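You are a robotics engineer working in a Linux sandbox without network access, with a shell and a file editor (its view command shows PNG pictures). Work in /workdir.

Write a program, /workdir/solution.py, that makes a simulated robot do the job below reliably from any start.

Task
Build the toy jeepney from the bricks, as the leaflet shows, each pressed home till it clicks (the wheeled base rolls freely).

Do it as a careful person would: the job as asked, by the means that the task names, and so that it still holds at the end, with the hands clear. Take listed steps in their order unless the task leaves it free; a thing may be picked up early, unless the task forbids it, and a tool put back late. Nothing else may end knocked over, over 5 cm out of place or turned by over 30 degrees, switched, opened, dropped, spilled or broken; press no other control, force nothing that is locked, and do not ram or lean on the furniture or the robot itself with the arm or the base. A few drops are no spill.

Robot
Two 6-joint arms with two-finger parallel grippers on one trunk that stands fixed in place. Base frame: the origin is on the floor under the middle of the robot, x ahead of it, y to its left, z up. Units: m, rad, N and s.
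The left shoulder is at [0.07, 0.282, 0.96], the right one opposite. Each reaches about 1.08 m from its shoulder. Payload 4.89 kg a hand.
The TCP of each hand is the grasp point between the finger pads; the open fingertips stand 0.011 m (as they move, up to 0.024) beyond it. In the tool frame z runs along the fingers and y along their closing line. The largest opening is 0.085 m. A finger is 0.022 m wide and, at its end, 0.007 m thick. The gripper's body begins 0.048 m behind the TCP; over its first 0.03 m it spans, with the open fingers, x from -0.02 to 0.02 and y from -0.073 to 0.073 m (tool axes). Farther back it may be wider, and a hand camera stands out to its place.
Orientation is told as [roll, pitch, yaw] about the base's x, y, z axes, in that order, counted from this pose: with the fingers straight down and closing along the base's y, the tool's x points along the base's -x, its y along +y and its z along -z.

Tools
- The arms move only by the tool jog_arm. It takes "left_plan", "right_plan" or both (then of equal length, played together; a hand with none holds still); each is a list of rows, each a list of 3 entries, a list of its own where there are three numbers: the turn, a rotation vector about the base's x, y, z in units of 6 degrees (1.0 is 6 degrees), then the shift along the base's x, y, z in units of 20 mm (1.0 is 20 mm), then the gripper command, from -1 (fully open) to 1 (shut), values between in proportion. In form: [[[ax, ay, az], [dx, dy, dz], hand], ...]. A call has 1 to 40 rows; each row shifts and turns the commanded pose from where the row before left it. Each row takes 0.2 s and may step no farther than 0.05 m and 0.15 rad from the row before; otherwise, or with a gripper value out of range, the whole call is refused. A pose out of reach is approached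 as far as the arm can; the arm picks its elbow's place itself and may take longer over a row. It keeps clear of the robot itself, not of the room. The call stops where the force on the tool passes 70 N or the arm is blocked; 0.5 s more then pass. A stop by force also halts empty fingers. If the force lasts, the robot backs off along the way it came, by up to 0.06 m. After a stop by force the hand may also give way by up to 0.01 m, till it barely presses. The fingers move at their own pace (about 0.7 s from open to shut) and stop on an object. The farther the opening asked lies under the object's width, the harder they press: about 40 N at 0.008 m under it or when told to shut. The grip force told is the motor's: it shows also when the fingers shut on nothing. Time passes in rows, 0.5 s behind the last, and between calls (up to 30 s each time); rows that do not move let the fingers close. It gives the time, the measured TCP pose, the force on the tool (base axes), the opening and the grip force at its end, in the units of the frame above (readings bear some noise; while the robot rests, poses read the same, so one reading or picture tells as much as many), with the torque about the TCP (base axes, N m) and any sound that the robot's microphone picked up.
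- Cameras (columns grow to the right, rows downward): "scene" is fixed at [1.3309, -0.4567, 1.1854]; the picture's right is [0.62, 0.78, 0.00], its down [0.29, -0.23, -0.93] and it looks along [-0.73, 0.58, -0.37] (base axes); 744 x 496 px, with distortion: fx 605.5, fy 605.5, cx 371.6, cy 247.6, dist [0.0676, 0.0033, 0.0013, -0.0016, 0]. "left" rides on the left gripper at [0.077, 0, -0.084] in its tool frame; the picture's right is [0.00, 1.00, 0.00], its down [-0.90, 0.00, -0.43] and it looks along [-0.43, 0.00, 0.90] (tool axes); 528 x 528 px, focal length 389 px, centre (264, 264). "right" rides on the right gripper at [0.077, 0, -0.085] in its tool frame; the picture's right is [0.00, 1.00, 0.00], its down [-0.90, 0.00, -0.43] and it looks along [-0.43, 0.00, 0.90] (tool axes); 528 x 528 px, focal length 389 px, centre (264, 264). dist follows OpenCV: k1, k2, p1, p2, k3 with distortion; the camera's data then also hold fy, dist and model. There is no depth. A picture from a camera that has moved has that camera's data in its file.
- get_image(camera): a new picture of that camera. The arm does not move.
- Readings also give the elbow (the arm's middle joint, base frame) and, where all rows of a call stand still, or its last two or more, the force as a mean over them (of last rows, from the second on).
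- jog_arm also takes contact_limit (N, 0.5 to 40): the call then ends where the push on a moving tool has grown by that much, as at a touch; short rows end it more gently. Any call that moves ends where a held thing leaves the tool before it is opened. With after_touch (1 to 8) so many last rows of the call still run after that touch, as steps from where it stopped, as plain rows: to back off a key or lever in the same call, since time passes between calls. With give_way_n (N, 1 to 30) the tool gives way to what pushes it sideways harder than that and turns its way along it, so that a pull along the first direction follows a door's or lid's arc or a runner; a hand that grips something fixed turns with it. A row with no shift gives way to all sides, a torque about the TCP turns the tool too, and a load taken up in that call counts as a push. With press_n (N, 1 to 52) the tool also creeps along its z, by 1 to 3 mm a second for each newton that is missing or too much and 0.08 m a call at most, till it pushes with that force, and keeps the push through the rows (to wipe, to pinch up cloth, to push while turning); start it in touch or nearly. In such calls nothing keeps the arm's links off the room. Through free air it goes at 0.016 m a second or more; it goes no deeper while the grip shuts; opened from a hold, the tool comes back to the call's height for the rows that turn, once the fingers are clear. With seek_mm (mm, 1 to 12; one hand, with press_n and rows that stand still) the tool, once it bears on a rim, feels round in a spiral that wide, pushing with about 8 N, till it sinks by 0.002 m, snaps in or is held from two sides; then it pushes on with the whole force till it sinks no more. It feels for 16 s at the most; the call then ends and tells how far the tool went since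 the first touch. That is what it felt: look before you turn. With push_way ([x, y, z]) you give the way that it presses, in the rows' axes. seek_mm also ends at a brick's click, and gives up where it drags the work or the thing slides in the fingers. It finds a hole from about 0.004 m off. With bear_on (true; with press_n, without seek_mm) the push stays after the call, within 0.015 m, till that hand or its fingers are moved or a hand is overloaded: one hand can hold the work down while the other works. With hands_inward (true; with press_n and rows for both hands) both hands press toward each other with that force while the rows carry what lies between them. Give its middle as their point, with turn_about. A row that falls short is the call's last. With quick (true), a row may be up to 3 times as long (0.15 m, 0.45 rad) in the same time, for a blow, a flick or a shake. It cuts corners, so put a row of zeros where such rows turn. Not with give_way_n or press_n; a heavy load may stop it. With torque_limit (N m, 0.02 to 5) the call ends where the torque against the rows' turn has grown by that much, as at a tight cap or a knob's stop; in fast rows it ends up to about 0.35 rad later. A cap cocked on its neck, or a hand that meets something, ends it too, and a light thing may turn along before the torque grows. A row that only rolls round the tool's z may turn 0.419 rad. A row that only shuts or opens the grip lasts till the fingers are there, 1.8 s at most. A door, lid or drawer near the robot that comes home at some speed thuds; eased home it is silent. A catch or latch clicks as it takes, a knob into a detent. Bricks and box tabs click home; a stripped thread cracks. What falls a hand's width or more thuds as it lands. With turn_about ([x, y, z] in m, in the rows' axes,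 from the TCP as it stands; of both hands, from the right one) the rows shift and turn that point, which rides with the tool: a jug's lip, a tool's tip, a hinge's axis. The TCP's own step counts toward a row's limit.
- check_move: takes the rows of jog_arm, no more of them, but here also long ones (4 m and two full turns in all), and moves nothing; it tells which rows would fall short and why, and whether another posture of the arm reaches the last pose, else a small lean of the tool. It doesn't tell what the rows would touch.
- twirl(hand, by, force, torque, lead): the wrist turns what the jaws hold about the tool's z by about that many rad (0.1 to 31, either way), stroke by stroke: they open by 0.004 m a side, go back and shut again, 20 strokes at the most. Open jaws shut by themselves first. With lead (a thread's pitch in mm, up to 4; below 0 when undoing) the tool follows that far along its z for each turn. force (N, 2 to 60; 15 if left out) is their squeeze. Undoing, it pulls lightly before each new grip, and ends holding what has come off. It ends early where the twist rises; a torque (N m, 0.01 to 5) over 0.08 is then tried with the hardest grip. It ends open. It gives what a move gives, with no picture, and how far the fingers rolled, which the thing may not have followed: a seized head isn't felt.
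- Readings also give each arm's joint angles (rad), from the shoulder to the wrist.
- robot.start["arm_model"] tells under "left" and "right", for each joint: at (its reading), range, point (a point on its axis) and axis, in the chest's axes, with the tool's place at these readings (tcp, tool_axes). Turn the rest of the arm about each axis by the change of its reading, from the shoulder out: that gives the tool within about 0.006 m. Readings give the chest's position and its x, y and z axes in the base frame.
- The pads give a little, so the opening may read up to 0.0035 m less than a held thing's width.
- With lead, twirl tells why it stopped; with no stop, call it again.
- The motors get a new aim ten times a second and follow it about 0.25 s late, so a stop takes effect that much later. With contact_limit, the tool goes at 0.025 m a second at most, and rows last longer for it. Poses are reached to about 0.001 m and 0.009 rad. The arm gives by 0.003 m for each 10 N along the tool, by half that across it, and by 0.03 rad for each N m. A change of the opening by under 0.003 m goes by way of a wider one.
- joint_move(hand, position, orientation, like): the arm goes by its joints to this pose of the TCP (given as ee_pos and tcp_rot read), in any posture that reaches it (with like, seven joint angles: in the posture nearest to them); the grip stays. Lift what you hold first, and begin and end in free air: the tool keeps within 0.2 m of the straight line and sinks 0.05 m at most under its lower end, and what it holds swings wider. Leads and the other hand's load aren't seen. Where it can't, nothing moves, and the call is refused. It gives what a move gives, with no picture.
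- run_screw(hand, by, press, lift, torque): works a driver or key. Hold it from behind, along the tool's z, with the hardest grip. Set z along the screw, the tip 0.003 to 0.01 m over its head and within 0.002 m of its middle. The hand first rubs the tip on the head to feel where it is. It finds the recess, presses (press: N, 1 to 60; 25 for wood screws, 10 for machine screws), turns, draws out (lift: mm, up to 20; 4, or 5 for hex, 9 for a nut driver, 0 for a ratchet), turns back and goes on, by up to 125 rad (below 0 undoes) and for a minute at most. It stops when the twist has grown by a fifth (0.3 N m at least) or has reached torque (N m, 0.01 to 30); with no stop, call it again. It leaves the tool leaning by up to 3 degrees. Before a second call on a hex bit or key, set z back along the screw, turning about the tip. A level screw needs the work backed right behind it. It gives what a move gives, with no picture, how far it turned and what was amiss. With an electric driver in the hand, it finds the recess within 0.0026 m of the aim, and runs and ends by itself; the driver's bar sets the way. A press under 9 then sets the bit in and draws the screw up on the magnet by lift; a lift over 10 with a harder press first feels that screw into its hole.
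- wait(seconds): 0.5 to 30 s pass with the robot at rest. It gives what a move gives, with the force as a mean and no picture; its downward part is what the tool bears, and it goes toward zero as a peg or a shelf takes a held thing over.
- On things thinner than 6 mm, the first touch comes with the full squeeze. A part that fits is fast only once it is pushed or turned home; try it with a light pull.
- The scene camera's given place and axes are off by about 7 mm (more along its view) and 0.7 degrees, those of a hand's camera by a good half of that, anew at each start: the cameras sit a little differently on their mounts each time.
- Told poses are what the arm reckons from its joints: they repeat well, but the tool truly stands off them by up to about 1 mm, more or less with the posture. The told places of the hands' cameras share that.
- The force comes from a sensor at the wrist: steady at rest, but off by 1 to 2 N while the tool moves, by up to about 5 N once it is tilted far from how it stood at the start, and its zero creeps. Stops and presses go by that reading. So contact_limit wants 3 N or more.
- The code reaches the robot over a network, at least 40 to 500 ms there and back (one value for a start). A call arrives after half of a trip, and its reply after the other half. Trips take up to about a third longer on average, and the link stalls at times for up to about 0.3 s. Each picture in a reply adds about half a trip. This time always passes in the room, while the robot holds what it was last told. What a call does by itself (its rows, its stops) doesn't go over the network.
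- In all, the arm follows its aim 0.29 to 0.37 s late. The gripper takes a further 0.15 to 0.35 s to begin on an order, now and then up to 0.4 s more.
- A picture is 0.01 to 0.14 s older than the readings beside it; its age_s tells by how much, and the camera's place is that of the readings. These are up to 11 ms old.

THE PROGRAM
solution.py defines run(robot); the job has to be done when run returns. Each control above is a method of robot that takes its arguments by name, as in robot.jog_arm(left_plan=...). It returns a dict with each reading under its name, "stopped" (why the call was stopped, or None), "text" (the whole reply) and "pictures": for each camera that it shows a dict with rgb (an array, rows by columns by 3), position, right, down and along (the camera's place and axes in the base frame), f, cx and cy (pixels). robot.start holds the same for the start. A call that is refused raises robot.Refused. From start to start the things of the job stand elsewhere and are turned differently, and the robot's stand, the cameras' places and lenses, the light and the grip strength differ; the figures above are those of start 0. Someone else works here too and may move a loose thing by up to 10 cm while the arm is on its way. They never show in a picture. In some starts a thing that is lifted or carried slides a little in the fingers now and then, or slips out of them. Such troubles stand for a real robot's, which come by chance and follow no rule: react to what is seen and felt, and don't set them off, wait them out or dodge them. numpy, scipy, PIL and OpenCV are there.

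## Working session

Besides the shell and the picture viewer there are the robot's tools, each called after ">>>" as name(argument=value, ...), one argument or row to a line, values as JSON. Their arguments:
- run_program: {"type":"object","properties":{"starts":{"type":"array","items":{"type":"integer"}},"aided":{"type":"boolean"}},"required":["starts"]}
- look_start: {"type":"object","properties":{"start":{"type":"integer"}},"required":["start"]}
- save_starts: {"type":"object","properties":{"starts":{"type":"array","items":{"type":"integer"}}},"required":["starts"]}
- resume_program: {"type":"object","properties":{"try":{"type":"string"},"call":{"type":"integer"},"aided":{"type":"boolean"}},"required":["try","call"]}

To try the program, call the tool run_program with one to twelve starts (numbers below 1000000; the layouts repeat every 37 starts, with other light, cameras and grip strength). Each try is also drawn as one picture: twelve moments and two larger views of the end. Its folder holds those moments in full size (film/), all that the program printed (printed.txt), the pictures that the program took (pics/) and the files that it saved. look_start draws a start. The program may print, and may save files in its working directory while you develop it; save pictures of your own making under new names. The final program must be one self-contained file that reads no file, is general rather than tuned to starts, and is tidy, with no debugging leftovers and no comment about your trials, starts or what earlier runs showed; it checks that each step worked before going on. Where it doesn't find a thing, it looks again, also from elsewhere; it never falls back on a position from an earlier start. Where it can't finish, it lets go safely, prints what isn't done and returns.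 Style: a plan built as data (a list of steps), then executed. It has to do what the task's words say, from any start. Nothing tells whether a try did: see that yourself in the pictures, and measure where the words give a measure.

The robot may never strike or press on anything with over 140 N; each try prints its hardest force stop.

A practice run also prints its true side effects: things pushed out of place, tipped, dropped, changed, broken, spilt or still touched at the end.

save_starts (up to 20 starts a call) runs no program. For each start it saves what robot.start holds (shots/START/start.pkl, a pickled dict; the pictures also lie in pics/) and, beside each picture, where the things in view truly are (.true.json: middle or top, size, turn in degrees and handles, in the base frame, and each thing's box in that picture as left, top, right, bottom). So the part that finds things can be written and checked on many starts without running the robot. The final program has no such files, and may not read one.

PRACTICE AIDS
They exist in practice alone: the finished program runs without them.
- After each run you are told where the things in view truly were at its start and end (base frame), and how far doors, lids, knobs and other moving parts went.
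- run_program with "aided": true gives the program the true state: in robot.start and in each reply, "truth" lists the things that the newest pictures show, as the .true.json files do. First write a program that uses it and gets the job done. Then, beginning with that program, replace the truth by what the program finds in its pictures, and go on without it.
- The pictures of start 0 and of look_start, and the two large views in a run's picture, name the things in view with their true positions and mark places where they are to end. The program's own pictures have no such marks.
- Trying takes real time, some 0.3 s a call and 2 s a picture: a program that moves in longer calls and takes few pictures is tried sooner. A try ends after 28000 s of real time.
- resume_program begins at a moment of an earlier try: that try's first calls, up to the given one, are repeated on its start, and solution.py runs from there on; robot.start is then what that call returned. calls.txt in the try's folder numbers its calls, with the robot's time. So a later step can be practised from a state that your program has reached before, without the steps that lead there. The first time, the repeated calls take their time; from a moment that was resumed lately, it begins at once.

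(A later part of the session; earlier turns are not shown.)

View /workdir/viz/a.png

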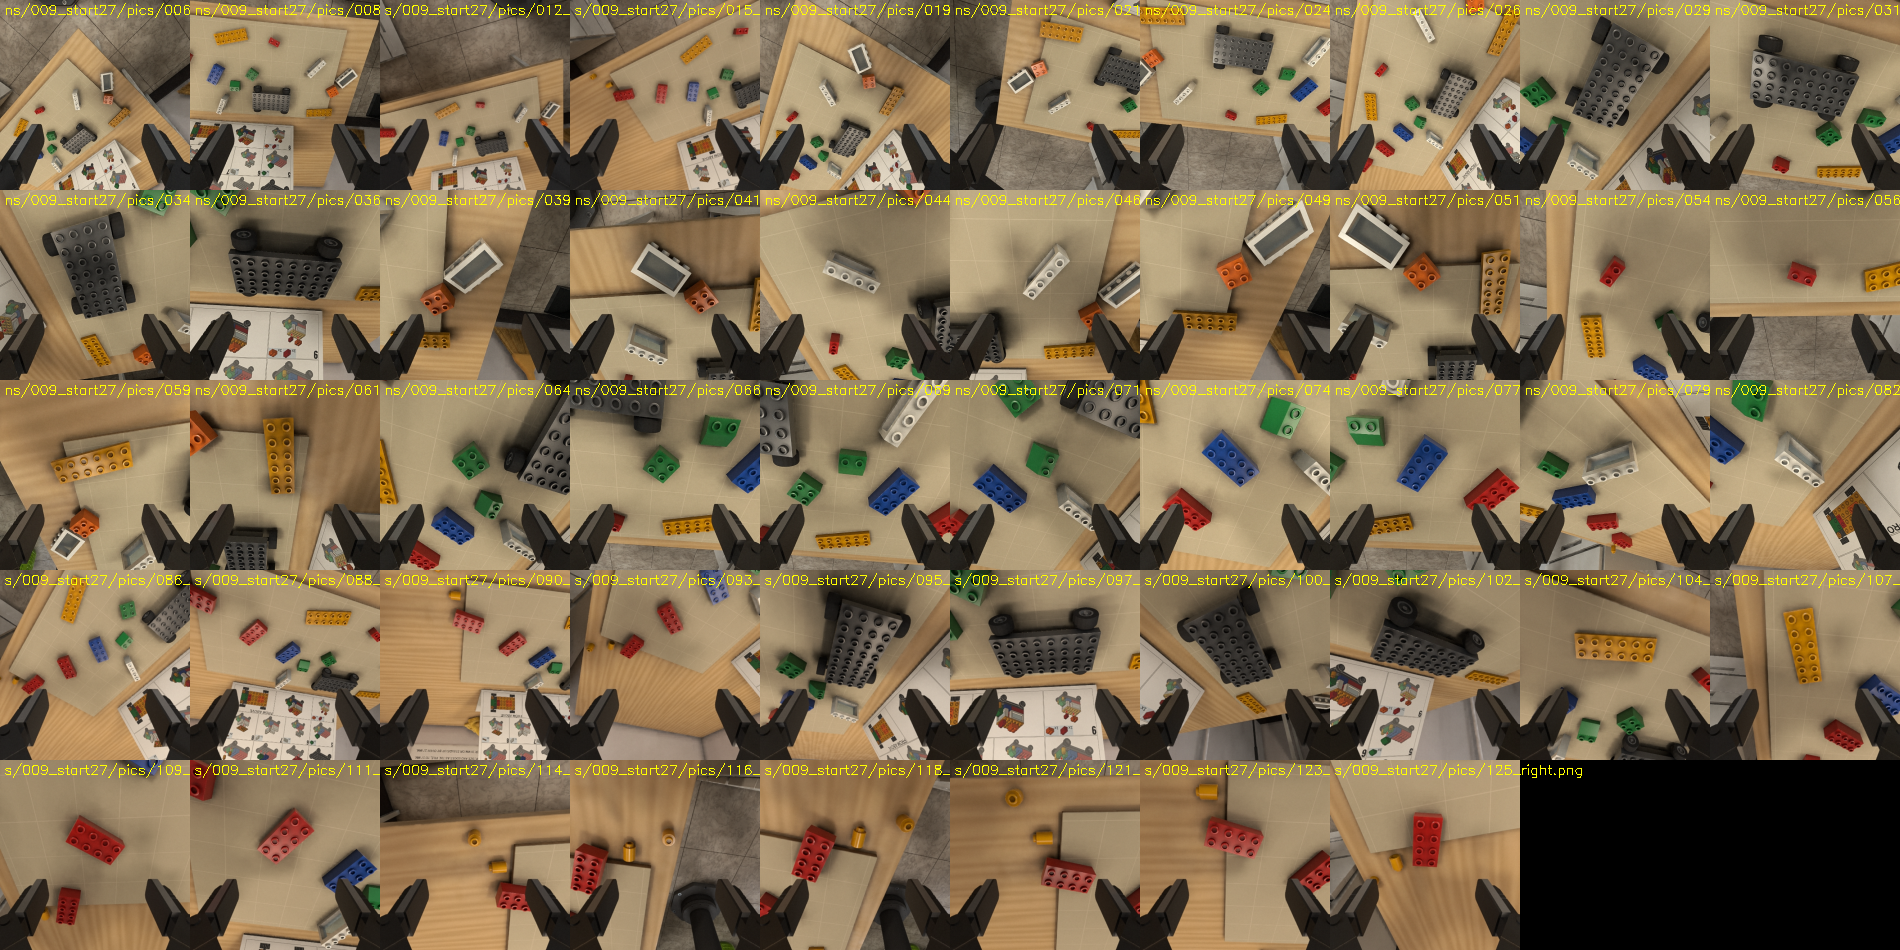

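```bash
cd /workdir && ls -la && wc -l src/*.py && cat src/00_head.py src/10_shapes.py
```

```text
total 104
drwxr-xr-x  8 agent agent  4096 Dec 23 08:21 .
drwxr-xr-x 22 root  root   4096 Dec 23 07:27 ..
-rw-r--r--  1 agent agent   965 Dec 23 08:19 dev.py
-rw-r--r--  1 agent agent  3209 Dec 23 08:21 dev_collect.py
-rw-r--r--  1 agent agent  1345 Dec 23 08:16 dev_survey.py
-rw-r--r--  1 agent agent  2115 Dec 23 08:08 lib0.py
-rw-r--r--  1 agent agent     0 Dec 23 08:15 lib1.py
drwxr-xr-x  2 agent agent  4096 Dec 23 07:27 pics
drwxr-xr-x 10 agent agent  4096 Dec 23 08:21 runs
drwxr-xr-x 39 agent agent  4096 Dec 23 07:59 shots
-rw-r--r--  1 agent agent 37972 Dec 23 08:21 solution.py
drwxr-xr-x  2 agent agent  4096 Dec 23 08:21 src
drwxr-xr-x  3 agent agent  4096 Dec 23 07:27 start0
-rw-r--r--  1 agent agent   707 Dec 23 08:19 t1.py
-rw-r--r--  1 agent agent   683 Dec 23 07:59 tools_sheet.py
-rw-r--r--  1 agent agent   286 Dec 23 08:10 truthlib.py
drwxr-xr-x  2 agent agent  4096 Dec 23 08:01 viz
   99 src/00_head.py
  182 src/10_shapes.py
   67 src/20_view.py
  142 src/25_fit.py
   62 src/30_room.py
   97 src/40_arm.py
   56 src/45_hand.py
   82 src/50_space.py
  787 total
"""Builds the toy jeepney from the loose bricks, in the order of the leaflet.

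The hand cameras find every part by fitting a model of its edges to the
pictures.  Each part is gripped, measured again in the hand, set on its studs
and pressed until it clicks.  All lengths are in metres, all poses are 4x4
matrices in the robot's base frame.
"""
import itertools
from dataclasses import dataclass, field

import cv2
import numpy as np
from scipy import ndimage
from scipy.spatial import ConvexHull
from scipy.spatial.transform import Rotation

TABLE_Z = 0.720
MAT_SIZE = np.array([0.62, 0.32, 0.009])
MAT_Z = TABLE_Z + MAT_SIZE[2]
PITCH = 0.016
BRICK_H = 0.0192
PLATE_H = 0.0064
STUD_H = 0.004
DECK_H = 0.032


class Trouble(Exception):
    """A step did not work out as it was planned."""


# ---------------------------------------------------------------- geometry

def unit(v):
    return v / np.maximum(np.linalg.norm(v, axis=-1, keepdims=True), 1e-12)


def pose(position=(0, 0, 0), rotvec=(0, 0, 0)):
    T = np.eye(4)
    T[:3, :3] = Rotation.from_rotvec(rotvec).as_matrix()
    T[:3, 3] = position
    return T


def flat(x, y, z=0.0, yaw=0.0):
    return pose((x, y, z), (0, 0, yaw))


def inverse(T):
    out = np.eye(4)
    out[:3, :3] = T[:3, :3].T
    out[:3, 3] = -T[:3, :3].T @ T[:3, 3]
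    return out


def apply(T, points):
    return np.asarray(points) @ T[:3, :3].T + T[:3, 3]


def shifted(T, shift):
    out = T.copy()
    out[:3, 3] += shift
    return out


def turned(T, rotvec):
    """T turned about its own origin, by a rotation given in the outer frame."""
    out = T.copy()
    out[:3, :3] = Rotation.from_rotvec(rotvec).as_matrix() @ T[:3, :3]
    return out


def rotvec_of(R):
    return Rotation.from_matrix(R[:3, :3]).as_rotvec()


def turn_between(a, b):
    """The shortest rotation vector that takes direction a to direction b."""
    axis = np.cross(a, b)
    return unit(axis) * np.arctan2(np.linalg.norm(axis), np.dot(a, b))


def wrap(angle):
    return (angle + np.pi) % (2 * np.pi) - np.pi


def yaw_of(T):
    return np.arctan2(T[1, 0], T[0, 0])


def tilt_of(T):
    return np.arccos(np.clip(T[2, 2], -1, 1))


def box_distance(points, T, half):
    """Signed distance of points from the box with middle T and these half sizes."""
    q = np.abs((points - T[:3, 3]) @ T[:3, :3]) - half
    return np.linalg.norm(np.maximum(q, 0), axis=-1) + np.minimum(q.max(axis=-1), 0)


# ---------------------------------------------------------------- shapes of the parts

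STUD_R, STUD_HOLE_R = 0.0047, 0.0031
X_AXIS, Y_AXIS, Z_AXIS = np.eye(3)


def corners_of(low, high):
    return np.array(list(itertools.product(*zip(low, high))), float)


def circle(centre, axis, radius, count):
    """Points on a circle and the directions in which it runs there."""
    u = unit(np.cross(axis, X_AXIS if abs(axis[0]) < 0.9 else Y_AXIS))
    v = np.cross(axis, u)
    angle = (np.arange(count)[:, None] + 0.5) * 2 * np.pi / count
    return centre + radius * (np.cos(angle) * u + np.sin(angle) * v), np.cos(angle) * v - np.sin(angle) * u


class Shape:
    """A rigid thing as convex solids and points on its edges; the origin is under its middle."""

    def __init__(self, name="", colour="", size=(0, 0, 0), turns=2):
        self.name, self.colour, self.size, self.turns = name, colour, np.array(size, float), turns
        self.solids, self.cylinders, self.boxes = [], [], []
        self.planes = np.zeros((0, 10, 4))
        self.points, self.tangents, self.fine = np.zeros((0, 3)), np.zeros((0, 3)), np.zeros(0, bool)

    def add_edge(self, points, tangents, fine=False):
        self.points = np.vstack([self.points, points])
        self.tangents = np.vstack([self.tangents, np.broadcast_to(tangents, points.shape)])
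        self.fine = np.append(self.fine, np.broadcast_to(fine, len(points)))

    def add_line(self, a, b, fine=False):
        a, b = np.array(a), np.array(b)
        count = max(2, int(np.linalg.norm(b - a) / 0.002))
        self.add_edge(a + (np.arange(count)[:, None] + 0.5) / count * (b - a), unit(b - a), fine)

    def add_loop(self, corners, fine=False):
        for a, b in zip(corners, np.roll(corners, -1, axis=0)):
            self.add_line(a, b, fine)

    def add_solid(self, corners, hiding_corners=None):
        faces = np.unique(ConvexHull(corners if hiding_corners is None else hiding_corners).equations.round(7), axis=0)
        self.planes = np.vstack([self.planes, faces[np.arange(10) % len(faces)][None]])
        self.solids.append(corners)

    def add_prism(self, profile, half_width):
        """A convex outline of (x, z) corners, drawn out along y."""
        ends = [np.array([(x, y, z) for x, z in profile]) for y in (-half_width, half_width)]
        for end in ends:
            self.add_loop(end)
        for a, b in zip(*ends):
            self.add_line(a, b)
        self.add_solid(np.vstack(ends))

    def add_box(self, half_x, half_y, bottom, top):
        self.add_prism([(-half_x, bottom), (half_x, bottom), (half_x, top), (-half_x, top)], half_y)

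    def add_cylinder(self, a, b, radius, fine=False):
        a, b = np.array(a), np.array(b)
        axis = unit(b - a)
        for end in (a, b):
            self.add_edge(*circle(end, axis, radius, max(12, int(radius / 0.0003))), fine)
        self.add_solid(*(np.vstack([circle(end, axis, radius, n)[0] for end in (a, b)]) for n in (20, 8)))
        if not fine:
            self.cylinders.append((a, b, radius))

    def add_studs(self, columns, rows, z, shift=0.0):
        for i, j in itertools.product(range(columns), range(rows)):
            foot = np.array([(i - (columns - 1) / 2) * PITCH + shift, (j - (rows - 1) / 2) * PITCH, z])
            self.add_cylinder(foot, foot + STUD_H * Z_AXIS, STUD_R, fine=True)
            self.add_edge(*circle(foot + STUD_H * Z_AXIS, Z_AXIS, STUD_HOLE_R, 10), fine=True)
        half = np.array([columns - 1, rows - 1]) * PITCH / 2 + STUD_R
        self.add_bulk((shift - half[0], -half[1], z), (shift + half[0], half[1], z + STUD_H))

    def add_bulk(self, low, high):
        """A box that the hands have to keep clear of."""
        self.boxes.append((pose(np.add(low, high) / 2), np.subtract(high, low) / 2))

    def add_shape(self, other, T):
        self.add_edge(apply(T, other.points), other.tangents @ T[:3, :3].T, other.fine)
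        self.solids += [apply(T, corners) for corners in other.solids]
        self.planes = np.vstack([self.planes, other.planes @ inverse(T)])
        self.cylinders += [(apply(T, a), apply(T, b), radius) for a, b, radius in other.cylinders]
        self.boxes += [(T @ middle, half) for middle, half in other.boxes]

    def edges_from(self, eye):
        """All edge points, with the sides of the cylinders as they are seen from eye."""
        points, tangents, fine = [self.points], [self.tangents], [self.fine]
        for a, b, radius in self.cylinders:
            axis = unit(b - a)
            toward = eye - a - axis * ((eye - a) @ axis)
            lean = min(radius / max(np.linalg.norm(toward), 1e-6), 1)
            for side in (1, -1):
                out = lean * unit(toward) + side * np.sqrt(1 - lean ** 2) * np.cross(axis, unit(toward))
                points.append(a + radius * out + np.linspace(0.1, 0.9, 9)[:, None] * (b - a))
                tangents.append(np.tile(axis, (9, 1)))
                fine.append(np.zeros(9, bool))
        return np.vstack(points), np.vstack(tangents), np.concatenate(fine)

    @property
    def middle(self):
        return np.array([0, 0, self.size[2] / 2])

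    @property
    def corners(self):
        return np.vstack(self.solids)


def blank(name, colour, columns, rows, height, turns):
    shape = Shape(name, colour, (columns * PITCH - 0.0002, rows * PITCH - 0.0002, height), turns)
    shape.add_bulk((*-shape.size[:2] / 2, 0), (*shape.size[:2] / 2, height))
    return shape


def brick(name, colour, columns, rows, height=BRICK_H):
    shape = blank(name, colour, columns, rows, height, 4 if columns == rows else 2)
    shape.add_box(*shape.size[:2] / 2, 0, height)
    shape.add_studs(columns, rows, height)
    return shape


def round_brick():
    shape = blank("yellow round brick", "yellow", 1, 1, BRICK_H, 12)
    shape.add_cylinder((0, 0, 0), (0, 0, BRICK_H), shape.size[0] / 2)
    shape.add_studs(1, 1, BRICK_H)
    return shape


def sloped_brick():
    shape = blank("green sloped brick", "green", 2, 2, BRICK_H, 1)
    half = shape.size[0] / 2
    shape.add_prism([(-half, 0), (half, 0), (half, 0.004), (0, BRICK_H), (-half, BRICK_H)], half)
    shape.add_studs(1, 2, BRICK_H, shift=-PITCH / 2)
    return shape


def window_frame():
    shape = brick("white window frame", "white", 4, 1, 2 * BRICK_H)
    x, low, high = 0.0275, 0.005, 0.034
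    for y in (-shape.size[1] / 2, shape.size[1] / 2):
        shape.add_loop([(-x, y, low), (x, y, low), (x, y, high), (-x, y, high)], fine=True)
    return shape


def wheeled_base():
    shape = Shape("wheeled base", "dark", (8 * PITCH - 0.0002, 4 * PITCH - 0.0002, DECK_H))
    shape.add_box(*shape.size[:2] / 2, 0.0224, DECK_H)
    shape.add_bulk((-0.064, -0.032, 0.006), (0.064, 0.032, DECK_H))
    shape.add_studs(8, 4, DECK_H)
    for x, side in itertools.product((-0.05, 0.05), (-1, 1)):
        shape.add_cylinder((x, side * 0.035, 0.014), (x, side * 0.045, 0.014), 0.014)
        shape.add_bulk((x - 0.014, side * 0.04 - 0.005, 0), (x + 0.014, side * 0.04 + 0.005, 0.028))
    return shape


BASE = wheeled_base()
RED_LONG = brick("red two-by-four brick", "red", 4, 2)
BLUE_LONG = brick("blue two-by-four brick", "blue", 4, 2)
GREEN_SQUARE = brick("green two-by-two brick", "green", 2, 2)
ORANGE_SQUARE = brick("orange two-by-two brick", "orange", 2, 2)
RED_SHORT = brick("red one-by-two brick", "red", 2, 1)
PLATE = brick("yellow two-by-six plate", "yellow", 6, 2, PLATE_H)
ROUND, SLOPE, WINDOW = round_brick(), sloped_brick(), window_frame()


@dataclass(eq=False)
class Body:
    """A shape at the place where it is believed to be."""
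    shape: Shape
    pose: np.ndarray
    score: float = 0.0

    @property
    def middle(self):
        return apply(self.pose, self.shape.middle)

    @property
    def boxes(self):
        return [(self.pose @ middle, half) for middle, half in self.shape.boxes]
```

```bash
cd /workdir && cat src/20_view.py src/25_fit.py src/30_room.py
```

```text
# ---------------------------------------------------------------- pictures

class View:
    """One picture of a hand's camera, with the place it was taken from."""

    def __init__(self, hand, picture):
        self.hand, self.tool, self.opening = hand, hand.pose, hand.width
        self.told = np.eye(4)
        self.told[:3] = np.column_stack([picture[key] for key in ("right", "down", "along", "position")])
        self.focal = picture["f"]
        self.middle = np.array([picture["cx"], picture["cy"]]) - 0.5
        self.smooth = cv2.GaussianBlur(picture["rgb"].astype(np.float32), (0, 0), 0.7)
        self.log = np.log(self.smooth + 6)
        self.maps = {}

    @property
    def camera(self):
        return self.told @ self.hand.mount

    def project(self, points):
        local = apply(inverse(self.camera), points)
        return local[..., :2] / np.maximum(local[..., 2:], 1e-3) * self.focal + self.middle

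    def ray(self, pixel):
        return self.camera[:3, :3] @ np.append((np.asarray(pixel) - self.middle) / self.focal, 1)

    def on_plane(self, pixel, z):
        eye, ray = self.camera[:3, 3], self.ray(pixel)
        return eye + ray * (z - eye[2]) / min(ray[2], -1e-3)

    def is_close(self, body):
        return np.linalg.norm(body.middle - self.camera[:3, 3]) < 0.27

    def may_hide(self, other, body):
        sight = [b.middle - self.camera[:3, 3] for b in (other, body)]
        spread = sum((np.linalg.norm(b.shape.size) / 2 + 0.01) / np.linalg.norm(s) for b, s in zip((other, body), sight))
        return other is not body and np.linalg.norm(unit(sight[0]) - unit(sight[1])) < spread

    def outline(self, corner_sets):
        """Mask of the pixels covered by convex bodies, each given by its corners."""
        mask = np.zeros(self.log.shape[:2], np.uint8)
        for corners in corner_sets:
            pixels = np.clip(self.project(corners), -4000, 4000)
            cv2.fillConvexPoly(mask, cv2.convexHull(np.round(pixels * 8).astype(np.int32)), 1, shift=3)
        return mask

    @property
    def free(self):
        """Mask of the pixels that the hand's own fingers leave free."""
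        key = ("free", self.hand.mount.tobytes())
        if key not in self.maps:
            margin = self.hand.doubt
            boxes = finger_boxes(self.opening) + [((-0.015, -0.075, -0.08), (0.015, 0.075, -0.050))]
            corners = [apply(self.tool, box_surface(np.subtract(low, margin), np.add(high, margin), 1))
                       for low, high in boxes]
            self.maps[key] = 1 - self.outline(corners)
        return self.maps[key]

    def lookup(self, image, pixels):
        """The values of an image at the nearest pixels, and which of these can be seen."""
        u, v = np.moveaxis(np.round(pixels).astype(int), -1, 0)
        rows, columns = image.shape[:2]
        inside = (u >= 0) & (u < columns) & (v >= 0) & (v < rows)
        u, v = np.clip(u, 0, columns - 1), np.clip(v, 0, rows - 1)
        return image[v, u], inside & (self.free[v, u] > 0)


# ---------------------------------------------------------------- fitting shapes to pictures

def hidden_by(planes, points, eye):
    """Which points have one of the convex solids between them and eye."""
    hidden = np.zeros(len(points), bool)
    at_eye = planes[..., :3] @ eye + planes[..., 3] + 0.0002
    for faces, far in zip(planes, at_eye):
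        near = points @ faces[:, :3].T + faces[:, 3] + 0.0002
        crossing = near / np.where(near == far, 1e-12, near - far)
        enter = np.where(near > 0, np.where(far < 0, crossing, 2), 0).max(axis=1)
        leave = np.where((near <= 0) & (far > 0), crossing, 1).min(axis=1)
        hidden |= enter < leave
    return hidden


class Sighting:
    """The edge points of a body that one view shows, and where the picture has them."""

    def __init__(self, body, view, hiders=(), fine=True):
        self.body, self.view = body, view
        eye = apply(inverse(body.pose), view.camera[:3, 3])
        points, tangents, is_fine = body.shape.edges_from(eye)
        self.scale = view.focal / np.linalg.norm(eye - body.shape.middle)
        pixels = view.project(apply(body.pose, points))
        keep = view.lookup(view.free, pixels)[1] & (pixels.min(axis=1) > 3) & (pixels.max(axis=1) < len(view.free) - 4)
        if not fine:
            keep &= ~is_fine
        keep[keep] = ~hidden_by(body.shape.planes, points[keep], eye)
        for other in hiders:
            if keep.any() and view.may_hide(other, body):
                local = inverse(other.pose)
                keep[keep] = ~hidden_by(other.shape.planes, apply(local @ body.pose, points[keep]),
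                                        apply(local, view.camera[:3, 3]))
        self.points, self.tangents, self.fine = points[keep], tangents[keep], is_fine[keep]

    def place(self):
        world = apply(self.body.pose, self.points)
        self.pixels = self.view.project(world)
        along = unit(self.view.project(world + 1e-4 * self.tangents @ self.body.pose[:3, :3].T) - self.pixels)
        self.normals = np.c_[along[:, 1], -along[:, 0]]

    def keep(self, which):
        self.points, self.tangents, self.fine = self.points[which], self.tangents[which], self.fine[which]
        self.place()

    def profile(self, image, offsets):
        """The image across each edge point, averaged a little along the edge."""
        along = np.c_[-self.normals[:, 1], self.normals[:, 0]]
        where = self.pixels[:, None] + offsets[:, None] * self.normals[:, None]
        return sum(cv2.remap(image, (where + k * along[:, None]).astype(np.float32), None, cv2.INTER_LINEAR,
                             borderMode=cv2.BORDER_REPLICATE) for k in (-1, 0, 1)) / 3

    def pick(self, response, offsets, reach):
        """Takes the best peak of each row as the place of that edge point."""
        peak = np.zeros_like(response, bool)
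        peak[:, 1:-1] = (response[:, 1:-1] >= response[:, :-2]) & (response[:, 1:-1] > response[:, 2:])
        merit = peak * response * np.exp(-0.5 * (offsets / reach) ** 2)
        best, row = np.clip(merit.argmax(axis=1), 1, len(offsets) - 2), np.arange(len(response))
        left, top, right = (response[row, best + k] for k in (-1, 0, 1))
        shift = np.clip(0.5 * (left - right) / np.minimum(left - 2 * top + right, -1e-9), -1, 1)
        self.offsets = offsets[best] + shift * (offsets[1] - offsets[0])
        self.targets = self.pixels + self.offsets[:, None] * self.normals
        self.weights = np.where(merit.max(axis=1) > 0, np.clip(top, 0, 1), 0)

    def match_outline(self, reach):
        """Matches the body's outline with the border of its colour."""
        self.place()
        if len(self.points):
            mask = self.view.outline([apply(self.body.pose, corners) for corners in self.body.shape.solids])
            before, after = self.profile(mask.astype(np.float32), np.array([-2.0, 2.0])).T
            on_outline = np.abs(before - after) > 0.6
            self.keep(on_outline)
            self.normals *= np.sign(before - after)[on_outline, None]
        if not len(self.points):
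            return False
        width = int(np.clip(0.003 * self.scale, 3, 8))
        offsets = np.arange(-round(1.5 * reach) - width, round(1.5 * reach) + width + 1.0)
        colour = self.profile(self.view.colour(self.body.shape.colour), offsets)
        step = ndimage.correlate1d(colour, np.r_[np.ones(width), 0, -np.ones(width)] / (2 * width), axis=1)
        self.pick(step[:, width:-width], offsets[width:-width], reach)
        return True

    def match_edges(self, reach):
        """Matches each edge point with the nearest strong change of colour."""
        self.place()
        if not len(self.points):
            return False
        offsets = np.arange(-np.ceil(2 * reach) - 1, np.ceil(2 * reach) + 1.1, 0.5)
        colours = self.profile(self.view.smooth, offsets)
        change = np.linalg.norm(colours[:, 2:] - colours[:, :-2], axis=2)
        contrast = change / (0.12 * np.linalg.norm(colours, axis=2).mean(axis=1, keepdims=True) + 6)
        self.pick(contrast, offsets[1:-1], reach)
        return True

    def equations(self, tolerance):
        """Weighted misfits in pixels, and their slopes for a move of the body and of the camera."""
        camera, world = self.view.camera, apply(self.body.pose, self.points)
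        local = apply(inverse(camera), world)
        misfit = np.sum((self.targets - self.view.project(world)) * self.normals, axis=1)
        slope = np.c_[self.normals, -np.sum(self.normals * local[:, :2], axis=1) / local[:, 2]]
        slope *= self.view.focal / local[:, 2:]
        outer = slope @ camera[:3, :3].T
        weight = np.sqrt(self.weights / (1 + (misfit / tolerance) ** 2) ** 2)[:, None] / (3 * tolerance)
        return (weight[:, 0] * misfit, weight * np.c_[outer, np.cross(world - self.body.middle, outer)],
                -weight * np.c_[slope, np.cross(local, slope)])


@dataclass
class Belief:
    """What is known of a body's pose beforehand: spreads of shift and turn along the axes of frame."""
    pose: np.ndarray
    spreads: tuple
    frame: np.ndarray = field(default_factory=lambda: np.eye(4))

    def equations(self, body):
        axes = np.kron(np.eye(2), self.frame[:3, :3].T) / np.array(self.spreads)[:, None]
        gap = np.r_[apply(self.pose, body.shape.middle) - body.middle, rotvec_of(self.pose @ inverse(body.pose))]
        return axes @ gap, axes


def nudge(body, twist):
    middle = body.middle
    body.pose = turned(body.pose, twist[3:])
    body.pose = shifted(body.pose, middle + twist[:3] - body.middle)


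def fit(body, views, belief, stages, hiders=()):
    """Moves the body till it lies on the pictures; a stage is ("outline" or "edges", reach in metres)."""
    for how, reach in stages:
        sightings = []
        for view in views:
            seen = Sighting(body, view, hiders, fine=how == "edges" and view.is_close(body))
            pixels = max(reach * seen.scale, 1.0)
            if seen.match_outline(pixels) if how == "outline" else seen.match_edges(pixels):
                sightings.append((seen, pixels))
        for share in (0.8, 0.5, 0.35):
            rows = [belief.equations(body)] + [seen.equations(share * pixels)[:2] for seen, pixels in sightings]
            misfit, slopes = (np.concatenate(column) for column in zip(*rows))
            nudge(body, np.linalg.solve(slopes.T @ slopes, slopes.T @ misfit))
    return body


# ---------------------------------------------------------------- mat and leaflet

LEAFLET_WIDTH, LEAFLET_LENGTH, LEAFLET_LEAN = 0.42, 0.305, np.radians(30)
LEAFLET_FACE = pose(rotvec=(np.pi / 2 - LEAFLET_LEAN, 0, 0))


def rectangle_rim(half_x, half_y, inset, count=14):
    """Points along a rectangle's four sides, set in from them by inset."""
    t = np.linspace(-0.9, 0.9, count)
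    one, zero = np.ones(count), np.zeros(count)
    sides = [np.c_[t * half_x, s * (half_y - inset) * one, zero] for s in (1, -1)]
    return np.vstack(sides + [np.c_[s * (half_x - inset) * one, t * half_y, zero] for s in (1, -1)])


def best_outline(views, feature, rim, centre, spans, steps):
    """The (x, y, yaw) near centre where feature is higher just inside the rim than just outside."""
    centre, spans, steps = (np.array(a, float) for a in (centre, spans, steps))
    images = [feature(view) for view in views]
    for _ in range(3):
        axes = [c + np.arange(-span, span + 1e-9, step) for c, span, step in zip(centre, spans, steps)]
        shifts = np.stack(np.meshgrid(axes[0], axes[1], [0.0]), -1).reshape(-1, 1, 3)
        best = (-np.inf, None)
        for yaw in axes[2]:
            inner, outer = (apply(flat(0, 0, TABLE_Z, yaw), rim(s * max(0.7 * steps[0], 0.003))) + shifts
                            for s in (1, -1))
            total, count = 0, 0
            for view, image in zip(views, images):
                (a, seen_a), (b, seen_b) = (view.lookup(image, view.project(p)) for p in (inner, outer))
                total = total + np.clip(a - b, -0.3, 1) * (seen_a & seen_b)
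                count = count + (seen_a & seen_b)
            scores = (total / (count + 0.5)).mean(axis=1)
            if scores.max() > best[0]:
                best = (scores.max(), np.append(shifts[scores.argmax(), 0, :2], yaw))
        centre, spans, steps = best[1], 1.5 * steps, steps / 2.5
    return best[0], flat(centre[0], centre[1], TABLE_Z, centre[2])


def find_mat(views):
    """The beige mat is less red than the wood all round it."""
    def rim(inset):
        return rectangle_rim(*MAT_SIZE[:2] / 2, inset) + [0, 0, MAT_SIZE[2]]

    def paleness(view):
        return cv2.blur(view.log[..., 1] - view.log[..., 0], (3, 3)) / 0.12

    return best_outline(views, paleness, rim, (0.70, 0.05, 0), (0.24, 0.32, np.pi / 2), (0.016, 0.016, 0.06))


def find_leaflet(views, mat):
    """The leaflet leans back from one long side of the mat; its pose is that of its lower edge."""
    def rim(inset):
        points = rectangle_rim(LEAFLET_WIDTH / 2, LEAFLET_LENGTH / 2, inset)
        return apply(LEAFLET_FACE, points + [0, LEAFLET_LENGTH / 2, 0])

    def whiteness(view):
        return cv2.blur(view.log[..., 2] - view.log[..., 0], (3, 3)) / 0.35

    sides = [mat @ flat(0, 0, 0, turn) @ flat(0, MAT_SIZE[1] / 2 + 0.03) for turn in (0, np.pi)]
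    return max((best_outline(views, whiteness, rim, (*T[:2, 3], yaw_of(T)), (0.14, 0.14, 0.15), (0.014, 0.014, 0.05))
                for T in sides), key=lambda found: found[0])
```

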